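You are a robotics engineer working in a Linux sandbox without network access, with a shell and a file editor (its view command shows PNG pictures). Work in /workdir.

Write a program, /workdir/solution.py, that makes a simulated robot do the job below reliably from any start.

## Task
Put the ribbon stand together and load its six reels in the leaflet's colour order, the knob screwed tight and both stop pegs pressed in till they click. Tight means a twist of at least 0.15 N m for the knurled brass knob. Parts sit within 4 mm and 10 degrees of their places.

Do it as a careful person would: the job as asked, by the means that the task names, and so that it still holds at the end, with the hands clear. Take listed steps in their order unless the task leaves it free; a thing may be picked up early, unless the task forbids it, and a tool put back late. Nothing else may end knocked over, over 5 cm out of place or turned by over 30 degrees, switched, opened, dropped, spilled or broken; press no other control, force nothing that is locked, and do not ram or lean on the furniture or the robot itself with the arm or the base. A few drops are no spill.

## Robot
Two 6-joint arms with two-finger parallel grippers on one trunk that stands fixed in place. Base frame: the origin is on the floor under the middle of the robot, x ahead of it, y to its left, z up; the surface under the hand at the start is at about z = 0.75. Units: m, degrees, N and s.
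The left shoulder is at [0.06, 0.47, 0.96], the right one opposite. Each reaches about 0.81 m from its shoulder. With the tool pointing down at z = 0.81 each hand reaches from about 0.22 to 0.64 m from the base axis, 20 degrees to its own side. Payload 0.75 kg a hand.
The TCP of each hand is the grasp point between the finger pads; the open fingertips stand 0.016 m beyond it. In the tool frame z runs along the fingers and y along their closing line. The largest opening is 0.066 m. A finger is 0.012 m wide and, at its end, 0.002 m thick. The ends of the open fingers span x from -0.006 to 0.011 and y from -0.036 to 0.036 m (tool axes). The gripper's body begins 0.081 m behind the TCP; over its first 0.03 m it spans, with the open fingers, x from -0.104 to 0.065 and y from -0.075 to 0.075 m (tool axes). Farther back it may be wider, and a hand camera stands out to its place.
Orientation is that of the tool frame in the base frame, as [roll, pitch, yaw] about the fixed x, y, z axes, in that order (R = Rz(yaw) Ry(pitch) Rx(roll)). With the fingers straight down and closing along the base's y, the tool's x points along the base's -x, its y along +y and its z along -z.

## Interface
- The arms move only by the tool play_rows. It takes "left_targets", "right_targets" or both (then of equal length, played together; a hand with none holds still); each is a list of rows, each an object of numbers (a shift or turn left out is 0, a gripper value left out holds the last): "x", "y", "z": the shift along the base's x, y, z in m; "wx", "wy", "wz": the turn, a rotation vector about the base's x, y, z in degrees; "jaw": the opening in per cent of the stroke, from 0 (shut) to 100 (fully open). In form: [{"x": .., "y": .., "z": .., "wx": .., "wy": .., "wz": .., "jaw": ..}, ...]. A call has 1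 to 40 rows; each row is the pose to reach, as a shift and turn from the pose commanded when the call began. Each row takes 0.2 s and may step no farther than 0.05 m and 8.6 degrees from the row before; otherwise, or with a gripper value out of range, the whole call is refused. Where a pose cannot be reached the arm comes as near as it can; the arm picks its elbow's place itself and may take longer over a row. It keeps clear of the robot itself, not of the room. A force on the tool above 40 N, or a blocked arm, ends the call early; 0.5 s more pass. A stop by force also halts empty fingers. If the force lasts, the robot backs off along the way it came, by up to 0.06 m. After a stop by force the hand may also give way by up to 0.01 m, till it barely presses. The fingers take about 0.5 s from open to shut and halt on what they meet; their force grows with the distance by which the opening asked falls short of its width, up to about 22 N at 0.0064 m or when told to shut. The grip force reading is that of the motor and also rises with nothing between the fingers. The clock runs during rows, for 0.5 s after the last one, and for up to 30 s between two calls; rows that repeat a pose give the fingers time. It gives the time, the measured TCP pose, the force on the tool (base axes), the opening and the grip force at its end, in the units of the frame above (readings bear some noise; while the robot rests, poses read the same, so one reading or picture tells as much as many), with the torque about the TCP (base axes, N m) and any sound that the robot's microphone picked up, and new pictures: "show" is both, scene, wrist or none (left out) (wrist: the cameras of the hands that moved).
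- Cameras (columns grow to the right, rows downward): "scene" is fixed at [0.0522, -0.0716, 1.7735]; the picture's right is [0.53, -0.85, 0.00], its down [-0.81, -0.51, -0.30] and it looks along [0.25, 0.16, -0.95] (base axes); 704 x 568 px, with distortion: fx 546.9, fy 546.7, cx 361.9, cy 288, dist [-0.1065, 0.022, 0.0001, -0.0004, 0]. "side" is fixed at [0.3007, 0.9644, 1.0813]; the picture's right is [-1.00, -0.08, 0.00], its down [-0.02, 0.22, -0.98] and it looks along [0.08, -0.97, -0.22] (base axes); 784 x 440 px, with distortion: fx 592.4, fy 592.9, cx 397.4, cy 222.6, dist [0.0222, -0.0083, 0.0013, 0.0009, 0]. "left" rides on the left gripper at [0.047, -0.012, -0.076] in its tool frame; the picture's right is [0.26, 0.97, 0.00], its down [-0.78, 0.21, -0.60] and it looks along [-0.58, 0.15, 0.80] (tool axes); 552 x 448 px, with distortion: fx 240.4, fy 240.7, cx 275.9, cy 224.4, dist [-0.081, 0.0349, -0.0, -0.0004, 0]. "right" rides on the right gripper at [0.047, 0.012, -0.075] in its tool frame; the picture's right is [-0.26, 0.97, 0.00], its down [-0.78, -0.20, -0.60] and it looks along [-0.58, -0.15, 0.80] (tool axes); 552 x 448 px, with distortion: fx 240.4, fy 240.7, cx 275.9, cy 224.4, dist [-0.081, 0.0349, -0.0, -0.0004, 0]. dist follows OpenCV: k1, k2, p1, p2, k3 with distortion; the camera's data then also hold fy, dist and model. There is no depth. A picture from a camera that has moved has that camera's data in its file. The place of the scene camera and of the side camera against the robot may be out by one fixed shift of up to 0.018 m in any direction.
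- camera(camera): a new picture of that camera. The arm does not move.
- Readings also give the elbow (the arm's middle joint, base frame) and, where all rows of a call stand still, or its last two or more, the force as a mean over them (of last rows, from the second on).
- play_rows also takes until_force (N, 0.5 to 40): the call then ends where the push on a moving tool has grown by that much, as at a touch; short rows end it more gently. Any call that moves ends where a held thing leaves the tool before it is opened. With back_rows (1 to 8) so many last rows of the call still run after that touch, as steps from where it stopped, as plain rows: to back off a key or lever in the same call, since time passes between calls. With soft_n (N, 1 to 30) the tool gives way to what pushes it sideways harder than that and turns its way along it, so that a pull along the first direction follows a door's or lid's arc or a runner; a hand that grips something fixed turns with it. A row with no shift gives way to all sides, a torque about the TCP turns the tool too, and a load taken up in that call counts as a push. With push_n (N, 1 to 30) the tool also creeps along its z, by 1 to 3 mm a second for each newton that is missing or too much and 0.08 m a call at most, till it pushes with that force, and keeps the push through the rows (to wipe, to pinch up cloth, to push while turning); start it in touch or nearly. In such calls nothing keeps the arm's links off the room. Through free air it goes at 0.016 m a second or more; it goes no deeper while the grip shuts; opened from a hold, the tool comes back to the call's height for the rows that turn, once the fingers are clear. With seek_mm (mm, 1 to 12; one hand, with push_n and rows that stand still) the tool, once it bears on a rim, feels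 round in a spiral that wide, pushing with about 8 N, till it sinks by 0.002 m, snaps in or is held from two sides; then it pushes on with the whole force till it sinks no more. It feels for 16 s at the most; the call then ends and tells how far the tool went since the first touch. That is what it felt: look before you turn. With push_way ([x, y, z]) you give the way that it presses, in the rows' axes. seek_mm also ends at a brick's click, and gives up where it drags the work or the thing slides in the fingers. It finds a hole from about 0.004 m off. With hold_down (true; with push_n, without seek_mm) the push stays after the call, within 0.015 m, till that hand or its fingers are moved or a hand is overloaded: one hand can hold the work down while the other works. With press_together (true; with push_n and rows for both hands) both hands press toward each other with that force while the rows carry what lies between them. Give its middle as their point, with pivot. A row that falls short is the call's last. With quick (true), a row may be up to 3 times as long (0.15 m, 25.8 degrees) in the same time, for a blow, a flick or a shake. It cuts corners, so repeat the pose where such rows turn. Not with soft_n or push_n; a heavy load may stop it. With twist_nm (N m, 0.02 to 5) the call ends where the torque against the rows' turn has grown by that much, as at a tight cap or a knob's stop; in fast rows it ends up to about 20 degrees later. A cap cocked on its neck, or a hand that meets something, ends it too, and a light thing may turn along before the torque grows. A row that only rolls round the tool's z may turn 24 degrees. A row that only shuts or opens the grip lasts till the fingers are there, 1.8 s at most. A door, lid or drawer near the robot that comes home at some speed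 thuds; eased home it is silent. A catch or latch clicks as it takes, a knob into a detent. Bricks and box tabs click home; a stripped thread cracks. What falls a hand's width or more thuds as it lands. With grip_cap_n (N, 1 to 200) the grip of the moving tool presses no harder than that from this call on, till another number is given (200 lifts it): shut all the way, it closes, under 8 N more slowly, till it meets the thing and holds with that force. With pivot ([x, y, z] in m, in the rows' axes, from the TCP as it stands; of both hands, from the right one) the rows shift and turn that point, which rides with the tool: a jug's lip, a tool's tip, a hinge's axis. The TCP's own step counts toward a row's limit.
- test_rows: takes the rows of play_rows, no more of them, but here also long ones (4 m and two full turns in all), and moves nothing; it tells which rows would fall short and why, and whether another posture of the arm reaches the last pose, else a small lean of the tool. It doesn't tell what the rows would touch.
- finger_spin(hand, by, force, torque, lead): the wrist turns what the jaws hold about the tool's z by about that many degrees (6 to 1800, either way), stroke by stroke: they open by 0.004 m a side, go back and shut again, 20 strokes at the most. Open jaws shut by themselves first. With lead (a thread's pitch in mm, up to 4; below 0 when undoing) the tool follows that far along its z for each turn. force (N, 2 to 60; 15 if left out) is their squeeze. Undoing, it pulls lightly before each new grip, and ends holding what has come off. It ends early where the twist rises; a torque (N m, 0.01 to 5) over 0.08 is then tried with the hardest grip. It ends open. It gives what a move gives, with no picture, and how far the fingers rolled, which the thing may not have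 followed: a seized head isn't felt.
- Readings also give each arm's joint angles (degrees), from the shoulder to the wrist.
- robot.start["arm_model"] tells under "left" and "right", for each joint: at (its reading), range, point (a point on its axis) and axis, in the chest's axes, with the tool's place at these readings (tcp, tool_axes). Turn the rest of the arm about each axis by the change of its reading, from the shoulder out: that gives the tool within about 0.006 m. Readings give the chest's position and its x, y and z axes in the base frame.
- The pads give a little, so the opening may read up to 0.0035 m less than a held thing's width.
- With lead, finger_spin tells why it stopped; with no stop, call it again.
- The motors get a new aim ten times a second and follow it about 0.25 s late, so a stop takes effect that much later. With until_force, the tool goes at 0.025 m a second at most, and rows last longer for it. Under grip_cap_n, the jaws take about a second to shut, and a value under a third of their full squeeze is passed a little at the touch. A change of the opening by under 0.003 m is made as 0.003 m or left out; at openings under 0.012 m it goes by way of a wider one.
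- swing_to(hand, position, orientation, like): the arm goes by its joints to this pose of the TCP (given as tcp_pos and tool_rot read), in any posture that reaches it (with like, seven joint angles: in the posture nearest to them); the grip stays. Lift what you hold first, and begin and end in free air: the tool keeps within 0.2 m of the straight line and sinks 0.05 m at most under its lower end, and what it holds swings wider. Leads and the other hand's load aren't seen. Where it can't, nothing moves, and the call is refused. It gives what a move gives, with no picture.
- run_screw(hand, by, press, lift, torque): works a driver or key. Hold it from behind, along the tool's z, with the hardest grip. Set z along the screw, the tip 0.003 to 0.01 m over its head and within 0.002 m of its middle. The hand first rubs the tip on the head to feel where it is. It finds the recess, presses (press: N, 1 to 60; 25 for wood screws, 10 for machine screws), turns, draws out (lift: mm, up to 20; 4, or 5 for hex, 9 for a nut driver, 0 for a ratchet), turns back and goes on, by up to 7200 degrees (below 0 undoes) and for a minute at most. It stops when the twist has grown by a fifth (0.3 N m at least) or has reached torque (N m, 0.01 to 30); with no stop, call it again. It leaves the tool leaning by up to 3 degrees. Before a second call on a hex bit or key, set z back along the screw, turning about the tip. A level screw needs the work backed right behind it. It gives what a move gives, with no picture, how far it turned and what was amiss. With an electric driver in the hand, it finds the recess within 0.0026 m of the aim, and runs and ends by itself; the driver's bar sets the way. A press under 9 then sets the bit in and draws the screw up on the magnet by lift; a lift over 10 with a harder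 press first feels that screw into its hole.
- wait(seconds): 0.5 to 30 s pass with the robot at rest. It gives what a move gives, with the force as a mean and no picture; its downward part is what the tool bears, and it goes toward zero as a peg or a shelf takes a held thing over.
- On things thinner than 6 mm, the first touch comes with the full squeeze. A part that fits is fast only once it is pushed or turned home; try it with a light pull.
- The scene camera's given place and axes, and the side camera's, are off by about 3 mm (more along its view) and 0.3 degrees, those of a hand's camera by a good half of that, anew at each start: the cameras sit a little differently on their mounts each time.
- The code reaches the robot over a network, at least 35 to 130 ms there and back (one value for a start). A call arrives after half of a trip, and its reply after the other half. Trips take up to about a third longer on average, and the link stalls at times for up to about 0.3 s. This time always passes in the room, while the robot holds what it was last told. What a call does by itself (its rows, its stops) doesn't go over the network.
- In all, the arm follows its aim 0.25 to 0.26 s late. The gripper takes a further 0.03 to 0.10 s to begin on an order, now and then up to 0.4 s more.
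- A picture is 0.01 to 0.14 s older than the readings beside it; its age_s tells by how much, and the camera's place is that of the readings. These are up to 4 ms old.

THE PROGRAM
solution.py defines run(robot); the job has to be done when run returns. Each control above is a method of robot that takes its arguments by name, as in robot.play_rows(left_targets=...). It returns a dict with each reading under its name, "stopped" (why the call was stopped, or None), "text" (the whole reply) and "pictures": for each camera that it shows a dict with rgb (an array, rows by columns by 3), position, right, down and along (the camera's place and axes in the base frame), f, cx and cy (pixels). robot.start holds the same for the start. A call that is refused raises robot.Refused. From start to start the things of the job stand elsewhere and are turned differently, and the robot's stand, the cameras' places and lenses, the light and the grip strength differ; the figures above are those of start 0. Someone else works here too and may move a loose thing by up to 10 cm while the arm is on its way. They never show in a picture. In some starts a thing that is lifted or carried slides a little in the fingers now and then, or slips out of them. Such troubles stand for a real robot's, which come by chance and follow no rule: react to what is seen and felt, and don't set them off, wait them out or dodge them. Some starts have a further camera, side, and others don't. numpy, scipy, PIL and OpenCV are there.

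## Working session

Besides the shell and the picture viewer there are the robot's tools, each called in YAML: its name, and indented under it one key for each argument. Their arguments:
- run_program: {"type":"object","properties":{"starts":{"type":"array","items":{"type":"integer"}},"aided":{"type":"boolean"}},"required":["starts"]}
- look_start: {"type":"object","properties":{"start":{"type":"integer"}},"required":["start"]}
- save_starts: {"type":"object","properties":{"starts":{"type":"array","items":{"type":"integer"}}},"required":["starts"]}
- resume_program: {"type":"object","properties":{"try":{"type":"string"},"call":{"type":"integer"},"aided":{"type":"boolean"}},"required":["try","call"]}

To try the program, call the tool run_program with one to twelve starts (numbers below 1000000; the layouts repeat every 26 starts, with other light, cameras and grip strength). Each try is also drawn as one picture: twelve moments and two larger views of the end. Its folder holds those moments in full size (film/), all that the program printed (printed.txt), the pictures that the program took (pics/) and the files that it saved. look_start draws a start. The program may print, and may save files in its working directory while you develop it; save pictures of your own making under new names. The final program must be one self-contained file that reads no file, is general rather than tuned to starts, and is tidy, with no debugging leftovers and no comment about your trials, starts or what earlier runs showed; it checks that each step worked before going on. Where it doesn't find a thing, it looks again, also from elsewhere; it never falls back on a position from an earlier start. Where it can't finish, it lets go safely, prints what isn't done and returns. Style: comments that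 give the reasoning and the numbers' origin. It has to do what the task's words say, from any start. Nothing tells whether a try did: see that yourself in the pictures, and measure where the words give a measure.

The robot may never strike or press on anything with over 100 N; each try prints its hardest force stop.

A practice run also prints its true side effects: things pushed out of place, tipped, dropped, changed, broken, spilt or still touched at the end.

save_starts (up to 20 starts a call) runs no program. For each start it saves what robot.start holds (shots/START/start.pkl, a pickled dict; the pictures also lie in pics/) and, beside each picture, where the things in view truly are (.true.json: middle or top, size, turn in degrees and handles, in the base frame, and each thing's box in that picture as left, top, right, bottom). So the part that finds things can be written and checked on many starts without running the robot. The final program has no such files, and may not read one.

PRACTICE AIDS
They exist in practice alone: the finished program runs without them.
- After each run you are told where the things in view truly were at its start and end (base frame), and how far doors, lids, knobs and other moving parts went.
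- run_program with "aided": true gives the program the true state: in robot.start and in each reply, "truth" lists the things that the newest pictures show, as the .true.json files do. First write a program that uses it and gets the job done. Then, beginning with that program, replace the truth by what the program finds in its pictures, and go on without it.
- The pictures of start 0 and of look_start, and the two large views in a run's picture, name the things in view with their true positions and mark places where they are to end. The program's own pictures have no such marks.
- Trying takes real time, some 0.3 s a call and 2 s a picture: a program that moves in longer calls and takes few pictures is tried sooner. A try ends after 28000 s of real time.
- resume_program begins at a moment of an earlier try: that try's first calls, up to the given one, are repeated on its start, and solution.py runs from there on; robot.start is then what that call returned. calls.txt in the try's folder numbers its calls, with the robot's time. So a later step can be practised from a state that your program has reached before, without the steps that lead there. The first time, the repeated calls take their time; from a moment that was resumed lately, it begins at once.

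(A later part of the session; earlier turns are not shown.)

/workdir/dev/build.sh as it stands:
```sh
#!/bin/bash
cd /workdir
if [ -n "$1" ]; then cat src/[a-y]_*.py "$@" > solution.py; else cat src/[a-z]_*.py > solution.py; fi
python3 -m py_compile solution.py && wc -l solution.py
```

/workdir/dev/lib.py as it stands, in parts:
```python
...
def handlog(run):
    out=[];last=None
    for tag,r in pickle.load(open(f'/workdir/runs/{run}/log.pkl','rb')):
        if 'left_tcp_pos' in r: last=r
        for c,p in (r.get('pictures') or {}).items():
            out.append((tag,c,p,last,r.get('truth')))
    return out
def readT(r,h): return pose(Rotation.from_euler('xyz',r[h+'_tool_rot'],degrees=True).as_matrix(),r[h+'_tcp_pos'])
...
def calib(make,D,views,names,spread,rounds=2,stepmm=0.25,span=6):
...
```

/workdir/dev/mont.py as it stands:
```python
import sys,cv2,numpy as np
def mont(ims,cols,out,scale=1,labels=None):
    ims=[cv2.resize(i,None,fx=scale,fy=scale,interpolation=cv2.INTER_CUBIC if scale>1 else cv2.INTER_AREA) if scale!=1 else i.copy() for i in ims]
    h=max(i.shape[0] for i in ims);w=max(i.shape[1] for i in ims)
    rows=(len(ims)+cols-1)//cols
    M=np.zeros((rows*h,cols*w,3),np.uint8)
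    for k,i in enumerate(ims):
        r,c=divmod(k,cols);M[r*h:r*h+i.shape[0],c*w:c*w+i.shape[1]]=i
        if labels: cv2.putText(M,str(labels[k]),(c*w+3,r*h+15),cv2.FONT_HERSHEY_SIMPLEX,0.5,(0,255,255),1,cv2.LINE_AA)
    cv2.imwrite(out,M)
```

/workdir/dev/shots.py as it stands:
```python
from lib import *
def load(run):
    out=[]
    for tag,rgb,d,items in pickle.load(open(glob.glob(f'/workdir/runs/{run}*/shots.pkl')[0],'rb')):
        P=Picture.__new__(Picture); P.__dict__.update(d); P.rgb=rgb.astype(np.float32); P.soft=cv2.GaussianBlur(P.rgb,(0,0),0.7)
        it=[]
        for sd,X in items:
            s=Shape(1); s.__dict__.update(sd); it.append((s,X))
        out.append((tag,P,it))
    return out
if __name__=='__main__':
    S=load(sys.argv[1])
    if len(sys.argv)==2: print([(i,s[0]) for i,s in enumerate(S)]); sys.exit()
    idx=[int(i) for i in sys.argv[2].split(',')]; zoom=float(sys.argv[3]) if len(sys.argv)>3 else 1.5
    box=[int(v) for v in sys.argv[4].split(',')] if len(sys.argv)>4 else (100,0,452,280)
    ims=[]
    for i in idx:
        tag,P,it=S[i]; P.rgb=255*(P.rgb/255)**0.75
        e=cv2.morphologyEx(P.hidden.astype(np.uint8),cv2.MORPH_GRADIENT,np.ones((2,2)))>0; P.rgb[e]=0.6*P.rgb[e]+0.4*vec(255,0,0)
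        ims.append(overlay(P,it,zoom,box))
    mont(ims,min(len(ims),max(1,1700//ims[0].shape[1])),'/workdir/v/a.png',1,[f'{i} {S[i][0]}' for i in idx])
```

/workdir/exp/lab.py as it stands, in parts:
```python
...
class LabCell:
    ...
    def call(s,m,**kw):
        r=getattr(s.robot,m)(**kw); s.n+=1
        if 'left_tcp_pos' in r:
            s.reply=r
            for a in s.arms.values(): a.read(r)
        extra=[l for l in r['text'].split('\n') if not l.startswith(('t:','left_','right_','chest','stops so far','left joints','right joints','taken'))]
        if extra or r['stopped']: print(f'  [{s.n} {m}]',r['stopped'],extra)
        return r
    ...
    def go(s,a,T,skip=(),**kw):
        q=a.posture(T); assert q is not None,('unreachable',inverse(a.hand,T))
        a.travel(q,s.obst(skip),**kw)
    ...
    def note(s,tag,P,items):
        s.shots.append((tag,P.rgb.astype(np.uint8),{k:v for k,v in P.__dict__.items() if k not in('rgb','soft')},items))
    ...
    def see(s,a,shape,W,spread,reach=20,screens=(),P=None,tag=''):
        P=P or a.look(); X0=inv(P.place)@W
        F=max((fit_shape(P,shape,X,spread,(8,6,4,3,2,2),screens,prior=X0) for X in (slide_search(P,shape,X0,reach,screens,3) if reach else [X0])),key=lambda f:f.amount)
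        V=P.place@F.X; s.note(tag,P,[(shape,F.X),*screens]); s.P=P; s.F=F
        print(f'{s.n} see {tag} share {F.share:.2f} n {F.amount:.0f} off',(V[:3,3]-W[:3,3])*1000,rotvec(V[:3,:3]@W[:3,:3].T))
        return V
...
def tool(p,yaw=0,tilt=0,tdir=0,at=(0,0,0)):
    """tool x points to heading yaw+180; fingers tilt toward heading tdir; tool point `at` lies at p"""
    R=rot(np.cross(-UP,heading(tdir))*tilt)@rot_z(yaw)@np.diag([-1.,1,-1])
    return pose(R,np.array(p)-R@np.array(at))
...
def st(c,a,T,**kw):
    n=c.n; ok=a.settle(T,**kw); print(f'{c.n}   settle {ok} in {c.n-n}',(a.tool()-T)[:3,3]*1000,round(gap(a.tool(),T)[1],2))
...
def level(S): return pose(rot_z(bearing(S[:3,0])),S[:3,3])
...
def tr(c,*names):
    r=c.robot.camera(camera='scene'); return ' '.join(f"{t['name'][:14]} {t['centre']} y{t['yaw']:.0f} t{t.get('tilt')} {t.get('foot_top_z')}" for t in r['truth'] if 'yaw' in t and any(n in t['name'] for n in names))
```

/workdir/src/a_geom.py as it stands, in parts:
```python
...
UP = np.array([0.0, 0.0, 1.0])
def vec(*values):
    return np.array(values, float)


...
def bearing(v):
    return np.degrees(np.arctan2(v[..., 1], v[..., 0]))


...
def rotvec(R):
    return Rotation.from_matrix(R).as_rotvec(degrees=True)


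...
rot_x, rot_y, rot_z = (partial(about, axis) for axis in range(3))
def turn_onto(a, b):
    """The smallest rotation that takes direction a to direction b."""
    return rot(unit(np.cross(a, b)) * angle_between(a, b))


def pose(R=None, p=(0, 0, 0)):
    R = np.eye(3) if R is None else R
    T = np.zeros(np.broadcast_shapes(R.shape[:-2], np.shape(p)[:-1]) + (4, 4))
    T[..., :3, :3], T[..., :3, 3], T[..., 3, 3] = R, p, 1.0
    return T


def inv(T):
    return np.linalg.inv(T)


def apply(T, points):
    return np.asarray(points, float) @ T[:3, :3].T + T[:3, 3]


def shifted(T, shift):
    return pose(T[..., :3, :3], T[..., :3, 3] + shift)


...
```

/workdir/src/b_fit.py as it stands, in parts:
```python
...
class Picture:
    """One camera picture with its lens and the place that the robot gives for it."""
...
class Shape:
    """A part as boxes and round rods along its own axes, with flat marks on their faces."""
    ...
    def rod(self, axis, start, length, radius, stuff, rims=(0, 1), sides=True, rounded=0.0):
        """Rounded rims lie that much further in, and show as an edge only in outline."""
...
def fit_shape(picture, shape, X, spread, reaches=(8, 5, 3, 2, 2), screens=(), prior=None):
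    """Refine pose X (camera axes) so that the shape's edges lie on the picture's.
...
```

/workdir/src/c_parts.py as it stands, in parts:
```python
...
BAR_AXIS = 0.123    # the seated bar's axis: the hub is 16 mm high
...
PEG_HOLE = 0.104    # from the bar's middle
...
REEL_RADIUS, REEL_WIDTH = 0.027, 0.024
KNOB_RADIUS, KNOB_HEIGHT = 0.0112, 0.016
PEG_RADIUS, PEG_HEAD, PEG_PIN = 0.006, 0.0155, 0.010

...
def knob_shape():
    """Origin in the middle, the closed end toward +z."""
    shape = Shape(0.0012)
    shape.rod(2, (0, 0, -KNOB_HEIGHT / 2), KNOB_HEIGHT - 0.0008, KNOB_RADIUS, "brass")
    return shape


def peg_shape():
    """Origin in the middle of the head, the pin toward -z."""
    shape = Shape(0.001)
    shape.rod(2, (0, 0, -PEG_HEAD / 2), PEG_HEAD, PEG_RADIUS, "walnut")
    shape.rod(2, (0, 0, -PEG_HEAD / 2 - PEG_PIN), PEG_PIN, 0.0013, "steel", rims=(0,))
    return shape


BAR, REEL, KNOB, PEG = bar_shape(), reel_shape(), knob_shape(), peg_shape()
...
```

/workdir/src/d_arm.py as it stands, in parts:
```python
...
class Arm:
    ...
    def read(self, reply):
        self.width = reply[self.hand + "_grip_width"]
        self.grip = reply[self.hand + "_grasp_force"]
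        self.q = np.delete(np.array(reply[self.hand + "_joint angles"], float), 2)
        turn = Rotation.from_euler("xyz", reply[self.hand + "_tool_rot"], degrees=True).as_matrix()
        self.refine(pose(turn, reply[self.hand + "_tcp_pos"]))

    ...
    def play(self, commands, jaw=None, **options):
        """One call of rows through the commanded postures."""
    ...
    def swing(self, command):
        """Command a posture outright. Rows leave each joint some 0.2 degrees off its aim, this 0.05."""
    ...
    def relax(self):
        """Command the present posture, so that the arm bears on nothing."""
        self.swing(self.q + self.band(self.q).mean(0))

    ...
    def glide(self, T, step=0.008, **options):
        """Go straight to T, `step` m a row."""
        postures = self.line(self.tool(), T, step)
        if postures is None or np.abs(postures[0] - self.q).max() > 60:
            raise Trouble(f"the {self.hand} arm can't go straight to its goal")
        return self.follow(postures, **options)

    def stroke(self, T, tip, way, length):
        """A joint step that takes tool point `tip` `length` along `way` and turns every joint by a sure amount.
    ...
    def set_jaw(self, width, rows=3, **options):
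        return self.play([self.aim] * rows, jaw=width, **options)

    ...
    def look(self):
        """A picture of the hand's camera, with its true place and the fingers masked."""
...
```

View /workdir/v/a.png

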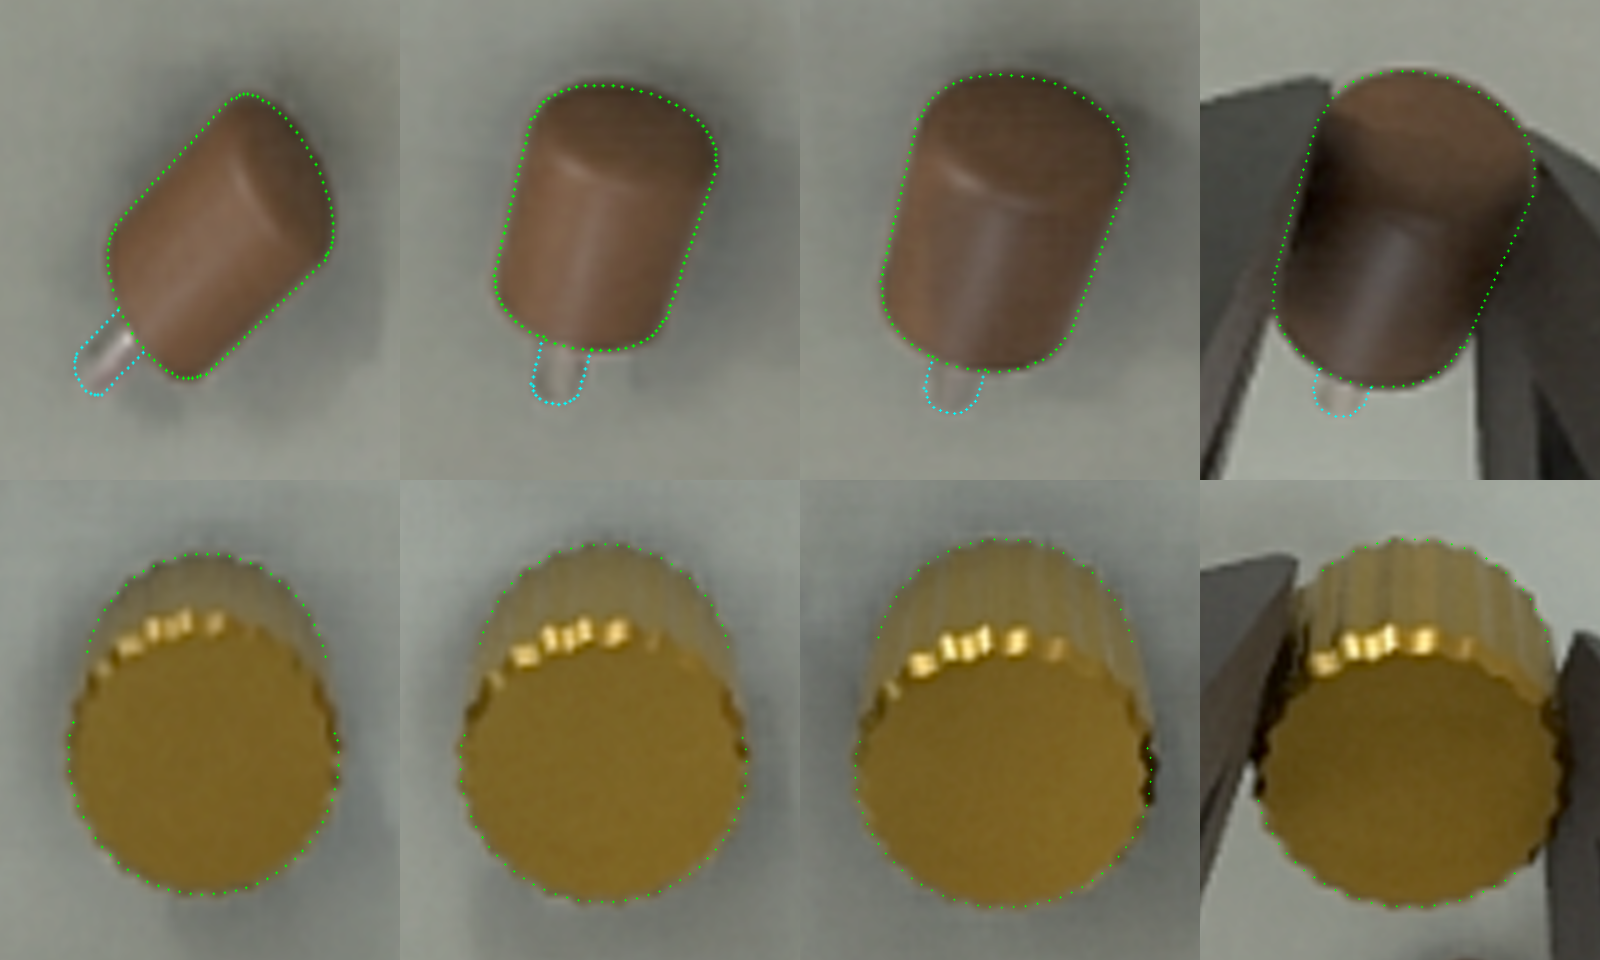

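```bash
cd /workdir && cat > dev/t_p.py <<'E'
from shots import *
S=load('016')
def knob(d):
    s=Shape(0.001); s.rod(2,(0,0,0),d['h'],d['R'],'brass',rounded=d['c']); return s
DK=dict(R=0.0111,h=0.017,c=0.0003); v=[]; sp=vec(.3,.3,.1,.005,.005,.00005)
for i in (24,25,26):
    tag,P,it=S[i]; 
    W=pose(None,(.4115,.062,.75)); F=fit_shape(P,knob(DK),inv(P.place)@W,sp,(5,4,3,2,2,2)); v.append((P,F.X)); print(tag,F.share,F.amount,(P.place@F.X)[:3,3])
calib(knob,DK,v,['R','h'],sp,rounds=3,stepmm=0.2,span=4)
for P,X in v: print((P.place@X)[:3,3])
E
python3 dev/t_p.py
python3 - <<'E'
p='/workdir/src/c_parts.py'; s=open(p).read()
s=s.replace("KNOB_RADIUS, KNOB_HEIGHT = 0.0112, 0.016\nPEG_RADIUS, PEG_HEAD, PEG_PIN = 0.006, 0.0155, 0.010","KNOB_RADIUS, KNOB_HEIGHT = 0.0111, 0.017\nPEG_RADIUS, PEG_HEAD, PEG_PIN = 0.0065, 0.0157, 0.0104")
s=s.replace('''KNOB_HEIGHT - 0.0008, KNOB_RADIUS, "brass")''','''KNOB_HEIGHT, KNOB_RADIUS, "brass", rounded=0.0003)''')
s=s.replace('''PEG_HEAD, PEG_RADIUS, "walnut")''','''PEG_HEAD, PEG_RADIUS, "walnut", rounded=0.0003)''')
s=s.replace('''PEG_PIN, 0.0013, "steel", rims=(0,))''','''PEG_PIN, 0.00185, "steel", rims=(0,), rounded=0.0002)''')
open(p,'w').write(s)
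E
cat > exp/e18.py <<'E'
def aligned(T0,H,point,axis):
    z=T0[:3,:3]@H[:3,2]; R=turn_onto(z*np.sign(z@axis),axis)@T0[:3,:3]; return pose(R,point-R@H[:3,3])
def job(c,L,R):
    S=c.W['stand']; c.W.pop('peg1',None); c.W.pop('peg2',None); B=S@pose(None,(0,0,BAR_AXIS))
    tau=20; H=pose(rot_y(90+tau),(0.0045,0,0.0125)); reel=pose(rot_y(90),(0.028,0,-0.001))
    P=L.look(); P.hidden[:]=False
    H=inv(L.tool())@c.see(L,PEG,L.tool()@H,vec(2,1.5,.1,.002,.0005,.002),0,P=P,tag='held'); print('  H',H[:3,3]*1000,H[:3,2])
    inward=lambda:-B[:3,0]; TIP=vec(0,0,-PEG_HEAD/2-PEG_PIN)
    goal=lambda h,x=0,y=0:aligned(tool((0,0,0),bearing(inward())+180,90-tau,bearing(inward())),H,apply(B,(PEG_HOLE+x,y,0.006-TIP[2]+h)),UP)
    c.go(L,goal(0.010))
    def both(tag,keep=True):
        nonlocal B
        P=L.look(); V=L.tool()@H; ic=inv(P.place)
        B2=c.see(L,BAR,B,vec(.1,.2,1,.003,.003,.0015),0,[(PEG,ic@V),(REEL,ic@B@reel)],P,tag=tag); r=inv(B2)@V
        p=apply(B2,(PEG_HOLE,0,.006)); B2=level(B2); B2=shifted(B2,p-apply(B2,(PEG_HOLE,0,.006)))
        print('  tip',apply(r,TIP)*1000-(104,0,6),'kin',apply(inv(B)@V,TIP)*1000-(104,0,6),r[:3,2],'F',c.reply['left_ft_force'])
        if keep: B=B2
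    both('peek'); st(c,L,goal(0.006),tip=apply(H,TIP)); both('above')
    for x,y in ((0,0),(0.001,0),(-0.001,0),(0,0.001),(0.002,0),(-0.002,0)):
        print('TRY',x,y); st(c,L,goal(0.002,x,y),tip=apply(H,TIP),within=0.0003); both('near',False)
        d=L.stroke(goal(0.002),apply(H,TIP),-UP,0.006); L.swing(L.aim+d); both('in',False); print(tr(c,'stop peg','stand base'),c.n)
        L.glide(goal(0.008,x,y)); both('up')
E
dev/build.sh exp/lab.py exp/e18.py
```

```text
knob 0.9743156315987184 47.642909241503595 [0.411  0.0623 0.75  ]
knob 0.9581427443419993 56.8794549965857 [0.4108 0.0624 0.75  ]
knob 0.9231175640404218 62.57177249890309 [0.4107 0.063  0.75  ]
{'R': 10.9, 'h': 16.8, 'c': 0.3}
{'R': 10.9, 'h': 16.8, 'c': 0.3}
{'R': 10.9, 'h': 16.73, 'c': 0.3}
[0.411  0.0623 0.75  ]
[0.4108 0.0624 0.7501]
[0.4108 0.063  0.75  ]
1000 solution.py
```

resume_program:
  try: "024_start24"
  call: 540
  aided: true

```text
start 24: the program ran to its end; ended at 447 s after 76 calls; force stops 0; side effects: reel peg0 is still touched; picture: runs/026_start24/film.png
truly, at the start (base frame, m): ribbon stand base middle [0.498, 0.205, 0.82], turned 81.0 degrees; cross bar middle [0.264, 0.002, 0.758], turned -93.0 degrees; purple ribbon reel middle [0.366, 0.127, 0.762], turned -115.0 degrees; blue ribbon reel middle [0.56, 0.431, 0.762], turned -168.0 degrees; green ribbon reel middle [0.366, -0.107, 0.762], turned 96.0 degrees; yellow ribbon reel middle [0.328, 0.359, 0.762], turned 79.0 degrees; pink ribbon reel middle [0.545, -0.023, 0.762], turned -25.0 degrees; red ribbon reel middle [0.528, -0.123, 0.762], turned 174.0 degrees; knurled brass knob middle [0.413, 0.062, 0.758], turned -6.0 degrees; stop peg middle [0.47, 0.021, 0.756], turned 102.0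 degrees; stop peg middle [0.438, -0.095, 0.756], turned 15.0 degrees; peg block middle [0.35, 0.025, 0.758], turned -90.0 degrees; spacer strip middle [0.37, -0.35, 0.754], turned -88.0 degrees; purple album page middle [0.545, -0.34, 0.77], turned -89.0 degrees; spacer strip middle [0.37, -0.403, 0.754], turned -91.0 degrees; spacer strip middle [0.37, -0.456, 0.754], turned -89.0 degrees
truly, at the end (base frame, m): ribbon stand base middle [0.496, 0.205, 0.82], turned 75.0 degrees; cross bar middle [0.496, 0.205, 0.873], turned -105.0 degrees; purple ribbon reel middle [0.366, 0.127, 0.762], turned -115.0 degrees; blue ribbon reel middle [0.56, 0.431, 0.762], turned -168.0 degrees; green ribbon reel middle [0.366, -0.107, 0.762], turned 96.0 degrees; yellow ribbon reel middle [0.503, 0.232, 0.872], turned -15.0 degrees; pink ribbon reel middle [0.545, -0.023, 0.762], turned -25.0 degrees; red ribbon reel middle [0.528, -0.123, 0.762], turned 174.0 degrees; knurled brass knob middle [0.496, 0.205, 0.889], turned -5.0 degrees; stop peg middle [0.522, 0.306, 0.9], turned 67.0 degrees; stop peg middle [0.438, -0.095, 0.756], turned 15.0 degrees; ribbon stand leaflet middle [0.705, 0.155, 0.883], turned -89.0 degrees; teal t-shirt middle [0.412, 0.552, 0.772], its own corners (two of the hem, then the upper outer ends) [[0.361, 0.545, 0.755], [0.38, 0.554, 0.752], [0.45, 0.495, 0.751], [0.328, 0.63, 0.751]], the middle of its top edge [0.46, 0.597, 0.752], 23% lying open; album back board middle [0.37, -0.65, 0.788], turned -90.0 degrees; spacer strip middle [0.37, -0.509, 0.754], turned -92.0 degrees; spacer strip middle [0.37, -0.456, 0.754], turned -89.0 degrees
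 in share 0.66 n 52 off [ 0.1   0.2  -0.11] [-0.08  0.02  0.11]
  tip [-0.55  0.19 -1.01] kin [-0.32  0.34 -1.26] [0.02 0.01 1.  ] F [1.6, -0.6, 5.3]
ribbon stand b [0.496, 0.205, 0.82] y75 t0 [0.75, 0.891] stop peg [0.523, 0.306, 0.89] y68 t1 [0.876, 0.903] stop peg [0.438, -0.095, 0.756] y15 t90 [0.75, 0.763] 44
46 see up share 0.80 n 71 off [-0.02  0.12  0.03] [-0.01  0.    0.07]
  tip [ 0.84 -0.06  7.79] kin [0.95 0.12 7.79] [-0.01  0.01  1.  ] F [-1.2, -0.4, -4.7]
TRY 0 0.001
48   settle True in 2 [0.18 0.16 0.1 ] 0.22
49 see near share 0.73 n 59 off [ 0.02 -0.03 -0.18] [-0.06  0.01  0.06]
  tip [0.82 2.19 1.94] kin [0.8  2.27 1.65] [0. 0. 1.] F [1.3, 0.5, 2.4]
51 see in share 0.68 n 53 off [0.51 0.32 0.01] [-0.03  0.01  0.01]
  tip [0.37 1.71 0.76] kin [0.82 1.32 0.7 ] [0.03 0.01 1.  ] F [1.1, 1.4, 7.3]
ribbon stand b [0.496, 0.205, 0.82] y75 t0 [0.75, 0.891] stop peg [0.522, 0.307, 0.892] y68 t1 [0.878, 0.905] stop peg [0.438, -0.095, 0.756] y15 t90 [0.75, 0.763] 51
53 see up share 0.77 n 67 off [ 0.01 -0.43 -0.11] [-0.02  0.    0.  ]
  tip [-0.32  1.99  6.34] kin [-0.73  1.88  6.2 ] [-0.  0.  1.] F [-0.9, 1.0, -3.8]
TRY 0.002 0
55   settle True in 2 [0.17 0.18 0.45] 0.3
56 see near share 0.67 n 53 off [0.25 0.49 0.35] [-0.05  0.02 -0.05]
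  tip [2.05 1.12 1.67] kin [2.59 0.92 1.91] [0.   0.01 1.  ] F [2.1, -0.4, 3.1]
58 see in share 0.69 n 51 off [ 0.49  0.61 -0.05] [-0.06  0.02 -0.01]
  tip [2.28 0.9  1.51] kin [3.   0.58 1.35] [0.02 0.01 1.  ] F [-2.1, 2.5, 9.1]
ribbon stand b [0.496, 0.205, 0.821] y75 t0 [0.75, 0.891] stop peg [0.523, 0.308, 0.892] y68 t0 [0.879, 0.906] stop peg [0.438, -0.095, 0.756] y15 t90 [0.75, 0.763] 58
60 see up share 0.77 n 68 off [-0.03  0.24  0.28] [-0.04  0.01 -0.04]
  tip [1.31 0.74 6.97] kin [1.55 0.75 7.17] [-0.01 -0.    1.  ] F [-0.7, -0.8, -4.5]
TRY -0.002 0
62   settle True in 2 [-0.14 -0.13 -0.35] 0.34
63 see near share 0.74 n 65 off [0.53 0.36 0.1 ] [-0.01  0.01  0.04]
  tip [-2.4   1.49  0.78] kin [-1.91  1.14  0.86] [ 0. -0.  1.] F [0.7, 0.5, 1.6]
65 see in share 0.70 n 60 off [ 0.32  0.3  -0.03] [-0.01  0.01 -0.  ]
  tip [-2.11  1.44  1.08] kin [-1.74  1.2   1.02] [0.02 0.01 1.  ] F [0.5, 1.5, 7.4]
ribbon stand b [0.496, 0.205, 0.82] y75 t0 [0.75, 0.891] stop peg [0.522, 0.304, 0.892] y68 t0 [0.879, 0.906] stop peg [0.438, -0.095, 0.756] y15 t90 [0.75, 0.763] 65
67 see up share 0.79 n 67 off [ 0.07 -0.02 -0.02] [ 0.   -0.   -0.02]
  tip [0.02 1.88 9.28] kin [0.02 1.77 9.26] [-0.  0.  1.] F [-1.2, 0.2, -5.4]
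```

```bash
cd /workdir && head -42 runs/026_start24/printed.txt; python3 dev/shots.py 026 1,2,3,4,6,7,9,10 4 220,140,320,260
```

```text
3 see held share 0.79 n 39 off [ 0.16 -1.44  1.69] [0.56 0.11 0.39]
  H [ 2.57 -0.09 11.4 ] [ 0.94 -0.01 -0.35]
6 see peek share 0.77 n 70 off [-0.31  1.47  0.89] [-0.03  0.01  0.08]
  tip [-0.78  0.84  6.81] kin [0.56 1.67 7.66] [-0. -0.  1.] F [-1.1, 0.1, 2.4]
8   settle True in 2 [-0.04 -0.08  0.11] 0.49
9 see above share 0.80 n 70 off [0.22 0.17 0.14] [-0.06  0.01  0.  ]
  tip [0.17 1.4  5.42] kin [0.4  1.23 5.46] [-0.    0.01  1.  ] F [2.5, -0.1, 3.1]
TRY 0 0
15   settle True in 6 [ 0.13 -0.   -0.04] 0.22
16 see near share 0.71 n 58 off [0.17 0.29 0.33] [-0.03  0.01 -0.02]
  tip [0.29 1.08 1.16] kin [0.62 0.95 1.43] [0. 0. 1.] F [2.0, 0.6, 2.3]
18 see in share 0.60 n 47 off [0.16 0.2  0.23] [-0.02  0.01  0.01]
  tip [ 0.09  0.28 -0.97] kin [ 0.33  0.19 -0.78] [0.02 0.01 1.  ] F [3.4, -0.1, 5.7]
ribbon stand b [0.496, 0.205, 0.82] y75 t0 [0.75, 0.891] stop peg [0.523, 0.306, 0.89] y68 t1 [0.876, 0.903] stop peg [0.438, -0.095, 0.756] y15 t90 [0.75, 0.763] 18
20 see up share 0.70 n 63 off [-0.15 -0.06  0.12] [-0.06  0.01  0.03]
  tip [ 1.24 -0.56  6.3 ] kin [ 1.16 -0.39  6.31] [-0.    0.01  1.  ] F [-0.1, 0.3, -4.7]
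TRY 0.001 0
28   settle True in 8 [-0.07 -0.06  0.23] 0.23
29 see near share 0.73 n 59 off [0.35 0.26 0.14] [-0.03  0.01 -0.02]
  tip [1.02 1.48 1.33] kin [1.37 1.16 1.41] [-0.  0.  1.] F [2.3, 0.0, 2.1]
31 see in share 0.60 n 46 off [ 0.19 -0.07 -0.03] [-0.04  0.01  0.03]
  tip [ 0.52  0.24 -1.18] kin [ 0.51  0.08 -1.27] [0.01 0.01 1.  ] F [2.2, -0.3, 5.2]
ribbon stand b [0.496, 0.205, 0.82] y75 t0 [0.75, 0.891] stop peg [0.523, 0.306, 0.89] y69 t2 [0.876, 0.903] stop peg [0.438, -0.095, 0.756] y15 t90 [0.75, 0.763] 31
33 see up share 0.77 n 67 off [-0.03  0.03  0.14] [-0.01  0.01 -0.01]
  tip [2.59 1.62 7.7 ] kin [2.61 1.63 7.82] [-0.01  0.    1.  ] F [-1.1, 0.0, -5.9]
TRY -0.001 0
41   settle True in 8 [-0.06 -0.05 -0.18] 0.22
42 see near share 0.75 n 64 off [0.21 0.18 0.07] [-0.02  0.01  0.08]
  tip [-0.87  1.17  1.24] kin [-0.64  1.16  1.27] [ 0. -0.  1.] F [2.9, 1.2, 2.4]
44 see in share 0.66 n 52 off [ 0.1   0.2  -0.11] [-0.08  0.02  0.11]
  tip [-0.55  0.19 -1.01] kin [-0.32  0.34 -1.26] [0.02 0.01 1.  ] F [1.6, -0.6, 5.3]
ribbon stand b [0.496, 0.205, 0.82] y75 t0 [0.75, 0.891] stop peg [0.523, 0.306, 0.89] y68 t1 [0.876, 0.903] stop peg [0.438, -0.095, 0.756] y15 t90 [0.75, 0.763] 44
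46 see up share 0.80 n 71 off [-0.02  0.12  0.03] [-0.01  0.    0.07]
  tip [ 0.84 -0.06  7.79] kin [0.95 0.12 7.79] [-0.01  0.01  1.  ] F [-1.2, -0.4, -4.7]
TRY 0 0.001
48   settle True in 2 [0.18 0.16 0.1 ] 0.22
49 see near share 0.73 n 59 off [ 0.02 -0.03 -0.18] [-0.06  0.01  0.06]
  tip [0.82 2.19 1.94] kin [0.8  2.27 1.65] [0. 0. 1.] F [1.3, 0.5, 2.4]
51 see in share 0.68 n 53 off [0.51 0.32 0.01] [-0.03  0.01  0.01]
  tip [0.37 1.71 0.76] kin [0.82 1.32 0.7 ] [0.03 0.01 1.  ] F [1.1, 1.4, 7.3]
ribbon stand b [0.496, 0.205, 0.82] y75 t0 [0.75, 0.891] stop peg [0.522, 0.307, 0.892] y68 t1 [0.878, 0.905] stop peg [0.438, -0.095, 0.756] y15 t90 [0.75, 0.763] 51
53 see up share 0.77 n 67 off [ 0.01 -0.43 -0.11] [-0.02  0.    0.  ]
```

View /workdir/v/a.png

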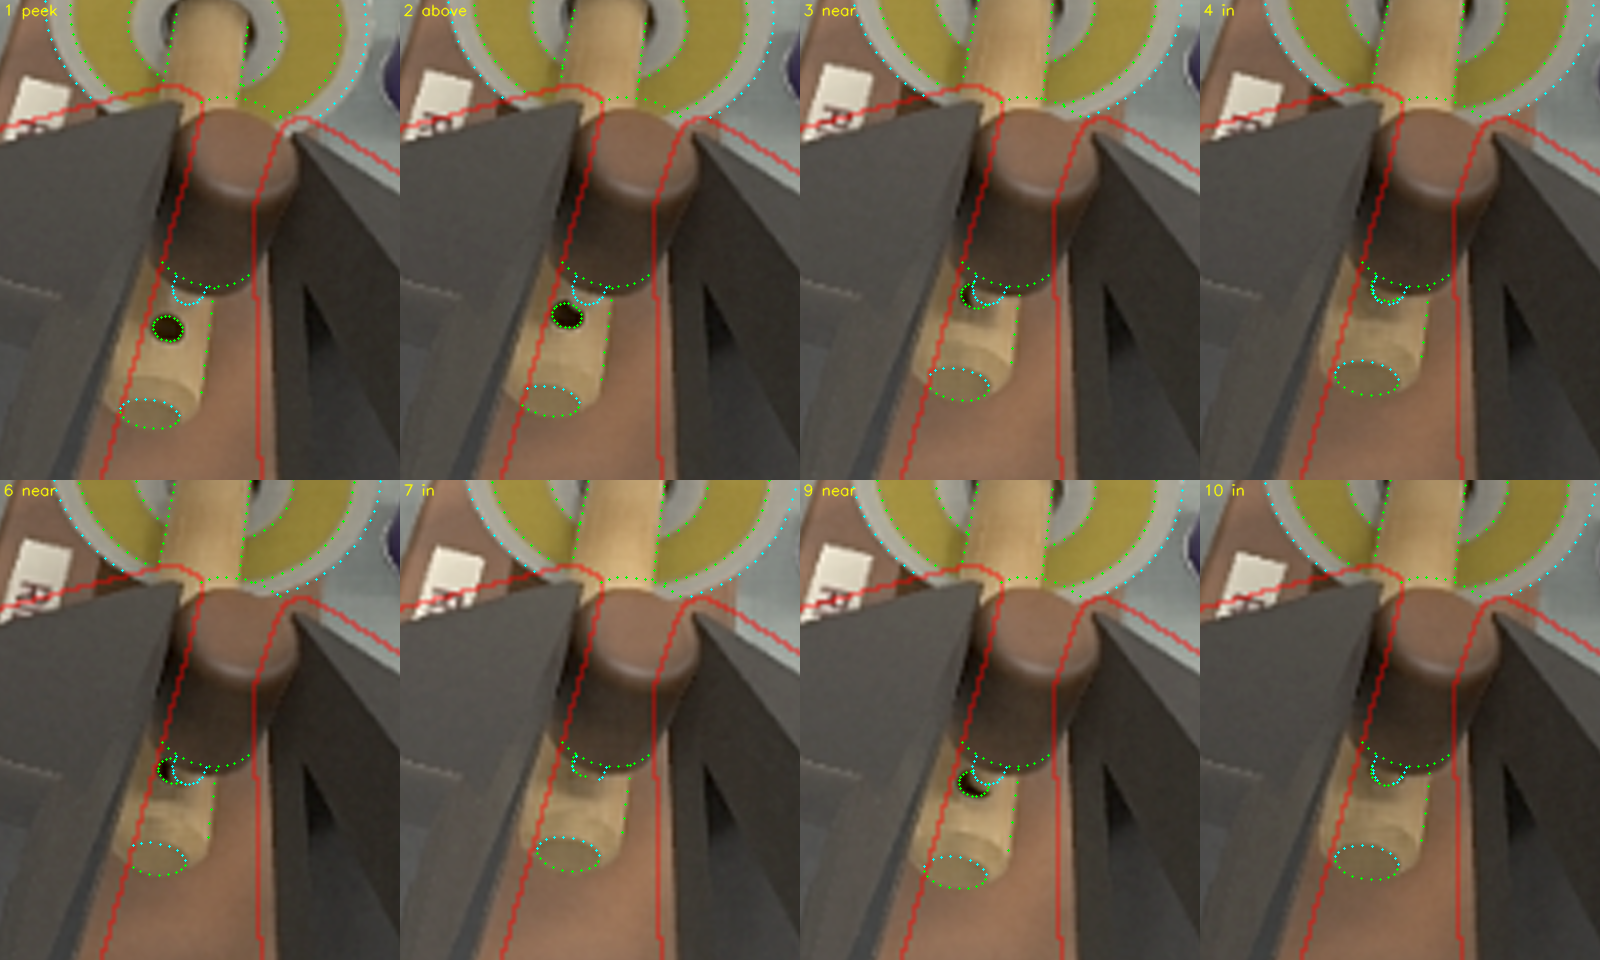

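```bash
cd /workdir && cat > exp/e19.py <<'E'
def job(c,L,R):
    T=L.tool(); L.look(); print('look diff',(L.tool()-T)[:3,3]*1000); c.call('wait',seconds=0.5); print('wait diff',(L.tool()-T)[:3,3]*1000)
    print(tr(c,'stop peg','stand base'))
    for f in (4,8,12,16,20):
        r=L.play([L.aim]*8,push_n=f,push_way=[0,0,-1]); print(f,r['t'],'moved',(L.tool()-T)[:3,3]*1000,'F',r['left_ft_force'],r['left_wrist_torque'],L.width); print(tr(c,'stop peg','stand base')); c.note('p',L.look(),[])
        if 'click' in r['text']: print(r['text']); break
    L.relax(); print('relaxed',(L.tool()-T)[:3,3]*1000); L.set_jaw(0.025); print(tr(c,'stop peg','stand base')); c.note('p',L.look(),[])
    L.glide(shifted(L.tool(),(0,0,0.03))); print(tr(c,'stop peg','stand base')); c.note('p',L.look(),[])
E
dev/build.sh exp/lab.py exp/e19.py;  python3 dev/shots.py 026 0,1 6 220,140,320,260
```

```text
986 solution.py
```

resume_program:
  try: "026_start24"
  call: 557
  aided: true

```text
start 24: the program ran to its end; ended at 434 s after 30 calls; force stops 0; side effects: none; picture: runs/027_start24/film.png
truly, at the start (base frame, m): ribbon stand base middle [0.498, 0.205, 0.82], turned 81.0 degrees; cross bar middle [0.264, 0.002, 0.758], turned -93.0 degrees; purple ribbon reel middle [0.366, 0.127, 0.762], turned -115.0 degrees; blue ribbon reel middle [0.56, 0.431, 0.762], turned -168.0 degrees; green ribbon reel middle [0.366, -0.107, 0.762], turned 96.0 degrees; yellow ribbon reel middle [0.328, 0.359, 0.762], turned 79.0 degrees; pink ribbon reel middle [0.545, -0.023, 0.762], turned -25.0 degrees; red ribbon reel middle [0.528, -0.123, 0.762], turned 174.0 degrees; knurled brass knob middle [0.413, 0.062, 0.758], turned -6.0 degrees; stop peg middle [0.47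, 0.021, 0.756], turned 102.0 degrees; stop peg middle [0.438, -0.095, 0.756], turned 15.0 degrees; peg block middle [0.35, 0.025, 0.758], turned -90.0 degrees; spacer strip middle [0.37, -0.35, 0.754], turned -88.0 degrees; purple album page middle [0.545, -0.34, 0.77], turned -89.0 degrees; spacer strip middle [0.37, -0.403, 0.754], turned -91.0 degrees; spacer strip middle [0.37, -0.456, 0.754], turned -89.0 degrees
truly, at the end (base frame, m): ribbon stand base middle [0.496, 0.205, 0.82], turned 75.0 degrees; cross bar middle [0.496, 0.205, 0.873], turned -106.0 degrees; purple ribbon reel middle [0.366, 0.127, 0.762], turned -115.0 degrees; blue ribbon reel middle [0.56, 0.431, 0.762], turned -168.0 degrees; green ribbon reel middle [0.366, -0.107, 0.762], turned 96.0 degrees; yellow ribbon reel middle [0.503, 0.232, 0.872], turned -16.0 degrees; pink ribbon reel middle [0.545, -0.023, 0.762], turned -25.0 degrees; red ribbon reel middle [0.528, -0.123, 0.762], turned 174.0 degrees; knurled brass knob middle [0.496, 0.205, 0.889], turned -5.0 degrees; stop peg middle [0.583, 0.119, 0.757], turned 97.0 degrees; stop peg middle [0.438, -0.095, 0.756], turned 15.0 degrees; ribbon stand leaflet middle [0.705, 0.155, 0.883], turned -89.0 degrees; teal t-shirt middle [0.412, 0.552, 0.772], its own corners (two of the hem, then the upper outer ends) [[0.361, 0.545, 0.755], [0.38, 0.554, 0.752], [0.45, 0.495, 0.751], [0.328, 0.63, 0.751]], the middle of its top edge [0.46, 0.597, 0.752], 23% lying open; album back board middle [0.37, -0.65, 0.788], turned -90.0 degrees; spacer strip middle [0.37, -0.509, 0.754], turned -92.0 degrees; spacer strip middle [0.37, -0.456, 0.754], turned -89.0 degrees
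look diff [-0.19 -0.26  0.01]
wait diff [0.1 0.  0.1]
ribbon stand b [0.496, 0.205, 0.82] y75 t0 [0.75, 0.891] stop peg [0.523, 0.308, 0.9] y70 t3 [0.886, 0.914] stop peg [0.438, -0.095, 0.756] y15 t90 [0.75, 0.763]
4 420.9 moved [ 2.47  0.04 -8.12] F [-2.5, 1.3, 8.0] [-0.04, 0.16, -0.14] 0.0115
ribbon stand b [0.496, 0.205, 0.82] y75 t0 [0.75, 0.891] stop peg [0.526, 0.307, 0.892] y70 t3 [0.878, 0.906] stop peg [0.438, -0.095, 0.756] y15 t90 [0.75, 0.763]
8 423.2 moved [ 2.82 -0.02 -8.31] F [1.0, 2.5, 12.5] [-0.11, 0.23, -0.23] 0.0115
ribbon stand b [0.496, 0.205, 0.82] y75 t0 [0.75, 0.891] stop peg [0.526, 0.307, 0.892] y70 t3 [0.878, 0.906] stop peg [0.438, -0.095, 0.756] y15 t90 [0.75, 0.763]
12 425.5 moved [ 3.37 -0.34 -8.49] F [-2.7, 2.1, 14.3] [-0.11, 0.3, -0.21] 0.0115
ribbon stand b [0.496, 0.205, 0.82] y75 t0 [0.75, 0.891] stop peg [0.527, 0.307, 0.892] y70 t3 [0.878, 0.906] stop peg [0.438, -0.095, 0.756] y15 t90 [0.75, 0.763]
16 427.8 moved [ 3.79 -0.49 -8.87] F [-3.8, 2.1, 16.7] [-0.11, 0.21, -0.22] 0.0115
ribbon stand b [0.496, 0.205, 0.82] y75 t0 [0.75, 0.891] stop peg [0.527, 0.307, 0.892] y70 t3 [0.878, 0.906] stop peg [0.438, -0.095, 0.756] y15 t90 [0.75, 0.763]
20 430.0 moved [  3.59  -2.95 -14.09] F [-6.9, 1.5, 19.3] [-0.23, 0.29, -0.31] 0.0118
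ribbon stand b [0.496, 0.205, 0.82] y75 t0 [0.75, 0.891] stop peg [0.527, 0.305, 0.891] y67 t12 [0.877, 0.906] stop peg [0.438, -0.095, 0.756] y15 t90 [0.75, 0.763]
relaxed [  3.32  -3.76 -14.79]
ribbon stand b [0.496, 0.205, 0.82] y75 t0 [0.75, 0.891] stop peg [0.583, 0.201, 0.757] y93 t90 [0.75, 0.764] stop peg [0.438, -0.095, 0.756] y15 t90 [0.75, 0.763]
ribbon stand b [0.496, 0.205, 0.82] y75 t0 [0.75, 0.891] stop peg [0.583, 0.119, 0.757] y97 t90 [0.749, 0.764] stop peg [0.438, -0.095, 0.756] y15 t90 [0.75, 0.763]
```

View /workdir/v/a.png

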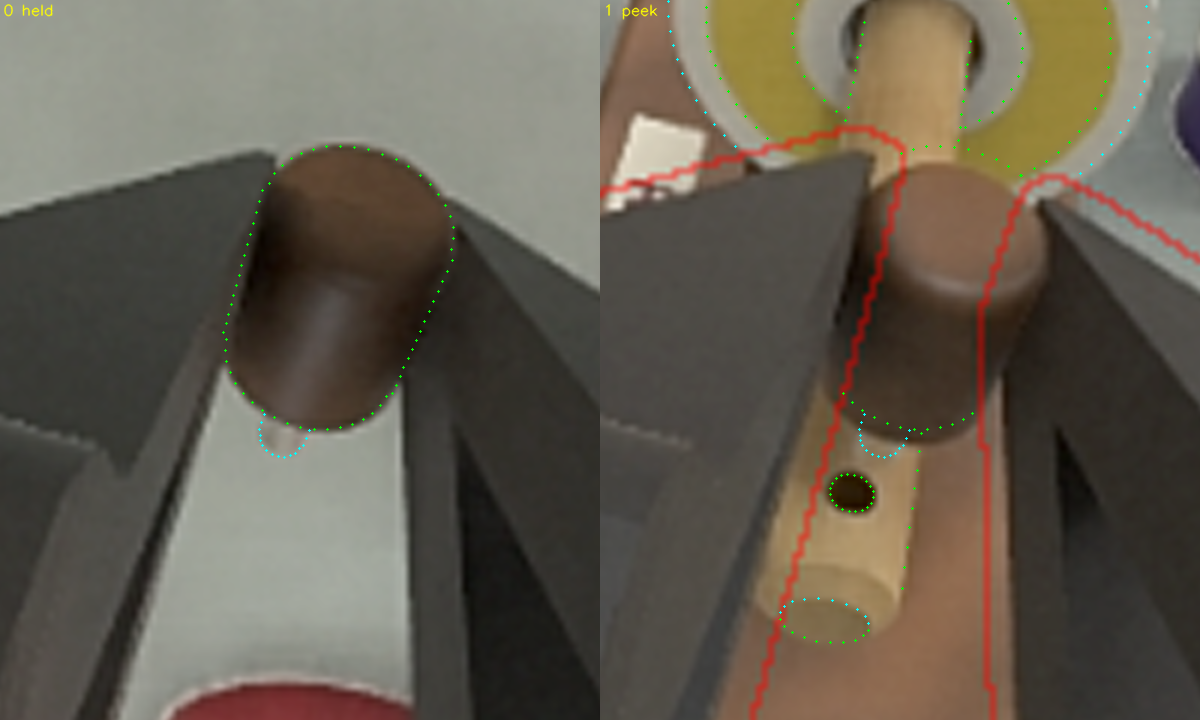

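```bash
cd /workdir && sed -n 538,566p runs/026_start24/calls.txt | cut -c1-150
```

```text
538 395.5 s swing_to
539 397.0 s play_rows
540 398.6 s play_rows
541 399.6 s wait
542 399.7 s camera
543 399.8 s camera
544 400.6 s swing_to
545 401.3 s swing_to
546 401.4 s camera
547 406.2 s play_rows
548 408.9 s play_rows
549 409.0 s camera
550 409.8 s swing_to
551 410.7 s swing_to
552 410.7 s camera
553 411.6 s swing_to
554 412.4 s swing_to
555 413.2 s swing_to
556 414.0 s swing_to
557 414.8 s swing_to
558 415.7 s swing_to
559 415.7 s camera
560 416.5 s swing_to
561 416.6 s camera
562 416.7 s camera
563 417.8 s play_rows
564 417.9 s camera
565 418.7 s swing_to
566 419.5 s swing_to
```

```bash
cd /workdir && cat > dev/t_m2.py <<'E'
from lib import *
for run in ('005_start0',):
    for tag,c,p,r,_ in handlog(run):
        if c=='left':
            M=inv(readT(r,c))@Picture(p).place
            print(tag,M[:3,3]*1000,rotvec(M[:3,:3]),r['left_tool_rot'],p.get('age_s'))
E
python3 dev/t_m2.py | head -30; python3 - <<'E'
import pickle
s=pickle.load(open('/workdir/shots/0/start.pkl','rb')); print({k:v for k,v in s['pictures']['left'].items() if k!='rgb'}); print(s.keys())
E
grep -c . runs/026_start24/calls.txt; ls runs/026_start24/pics | head; cat runs/026_start24/pics/$(ls runs/026_start24/pics | grep left.json | head -1)
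```

```text
start [ 48.1047 -12.5921 -75.602 ] [-31.113 -23.865  72.406] [179.4, -0.4, 179.9] 0.044
stud [ 47.8076 -12.6783 -75.5116] [-31.0669 -23.9512  72.4105] [-179.9, -0.2, 170.0] 0.029
stud [ 46.4336 -13.3732 -75.4558] [-31.1443 -24.0226  72.3648] [-179.0, -0.4, 80.0] 0.046
stud [ 46.9165 -13.459  -75.2519] [-31.1253 -23.9907  72.325 ] [179.9, 35.5, 80.3] 0.033
bar [ 47.8705 -12.7952 -75.2885] [-31.1056 -23.8902  72.4523] [179.4, -0.3, 179.9] 0.046
bar [ 48.1543 -12.4901 -75.4051] [-31.1168 -23.9585  72.3877] [179.6, -0.1, -179.9] 0.034
bar [ 46.9431 -13.3234 -75.6495] [-31.1239 -24.0325  72.3321] [-179.7, -0.1, 89.6] 0.051
barend [ 47.0396 -13.3865 -75.5074] [-31.1002 -24.0889  72.3858] [179.7, -0.2, 89.9] 0.039
barend [ 48.2491 -12.5006 -75.4385] [-31.1008 -23.9488  72.4377] [-179.6, 0.5, -179.5] 0.047
reel [ 48.185  -12.2164 -75.4323] [-31.0757 -23.9123  72.4256] [180.0, -0.2, -179.9] 0.024
reel [ 46.8761 -11.6272 -75.2812] [-31.2394 -23.8847  72.4096] [-179.6, -25.5, -79.6] 0.037
peg [ 47.6155 -11.5221 -75.4749] [-31.1564 -23.8763  72.4359] [179.8, 0.4, -125.3] 0.033
peg [ 47.6856 -13.4477 -75.3704] [-31.1423 -23.9175  72.4203] [-179.8, -0.1, 144.6] 0.05
block [ 47.8285 -12.4703 -75.3337] [-31.0511 -23.9349  72.45  ] [179.7, 0.2, -179.6] 0.037
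{'position': array([0.2909, 0.0917, 1.0528]), 'right': array([-0.2552,  0.9668,  0.0126]), 'down': array([0.7811, 0.1985, 0.592 ]), 'along': array([ 0.5699,  0.161 , -0.8058]), 'f': 240.4, 'cx': 275.9, 'cy': 224.4, 'fy': 240.7, 'dist': array([-0.081 ,  0.0349, -0.    , -0.0004,  0.    ]), 'model': 'radial', 'age_s': 0.044}
dict_keys(['stopped', 'text', 't', 'left_tcp_pos', 'left_tool_rot', 'left_ft_force', 'left_wrist_torque', 'left_grip_width', 'left_grasp_force', 'left_joint angles', 'left_elbow', 'right_tcp_pos', 'right_tool_rot', 'right_ft_force', 'right_wrist_torque', 'right_grip_width', 'right_grasp_force', 'right_joint angles', 'right_elbow', 'chest position', 'chest axes', 'pictures', 'arm_model'])
616
595_left.json
595_left.png
596_right.json
596_right.png
599_left.json
599_left.png
602_left.json
602_left.png
605_left.json
605_left.png
{"position": [0.4389, 0.0874, 0.8529], "right": [0.9055, 0.4219, -0.0466], "down": [0.2754, -0.5003, 0.8209], "along": [0.323, -0.7561, -0.5691], "f": 240.4, "cx": 275.9, "cy": 224.4, "fy": 240.7, "dist": [-0.081, 0.0349, -0.0, -0.0004, 0], "model": "radial", "age_s": 0.032}
```

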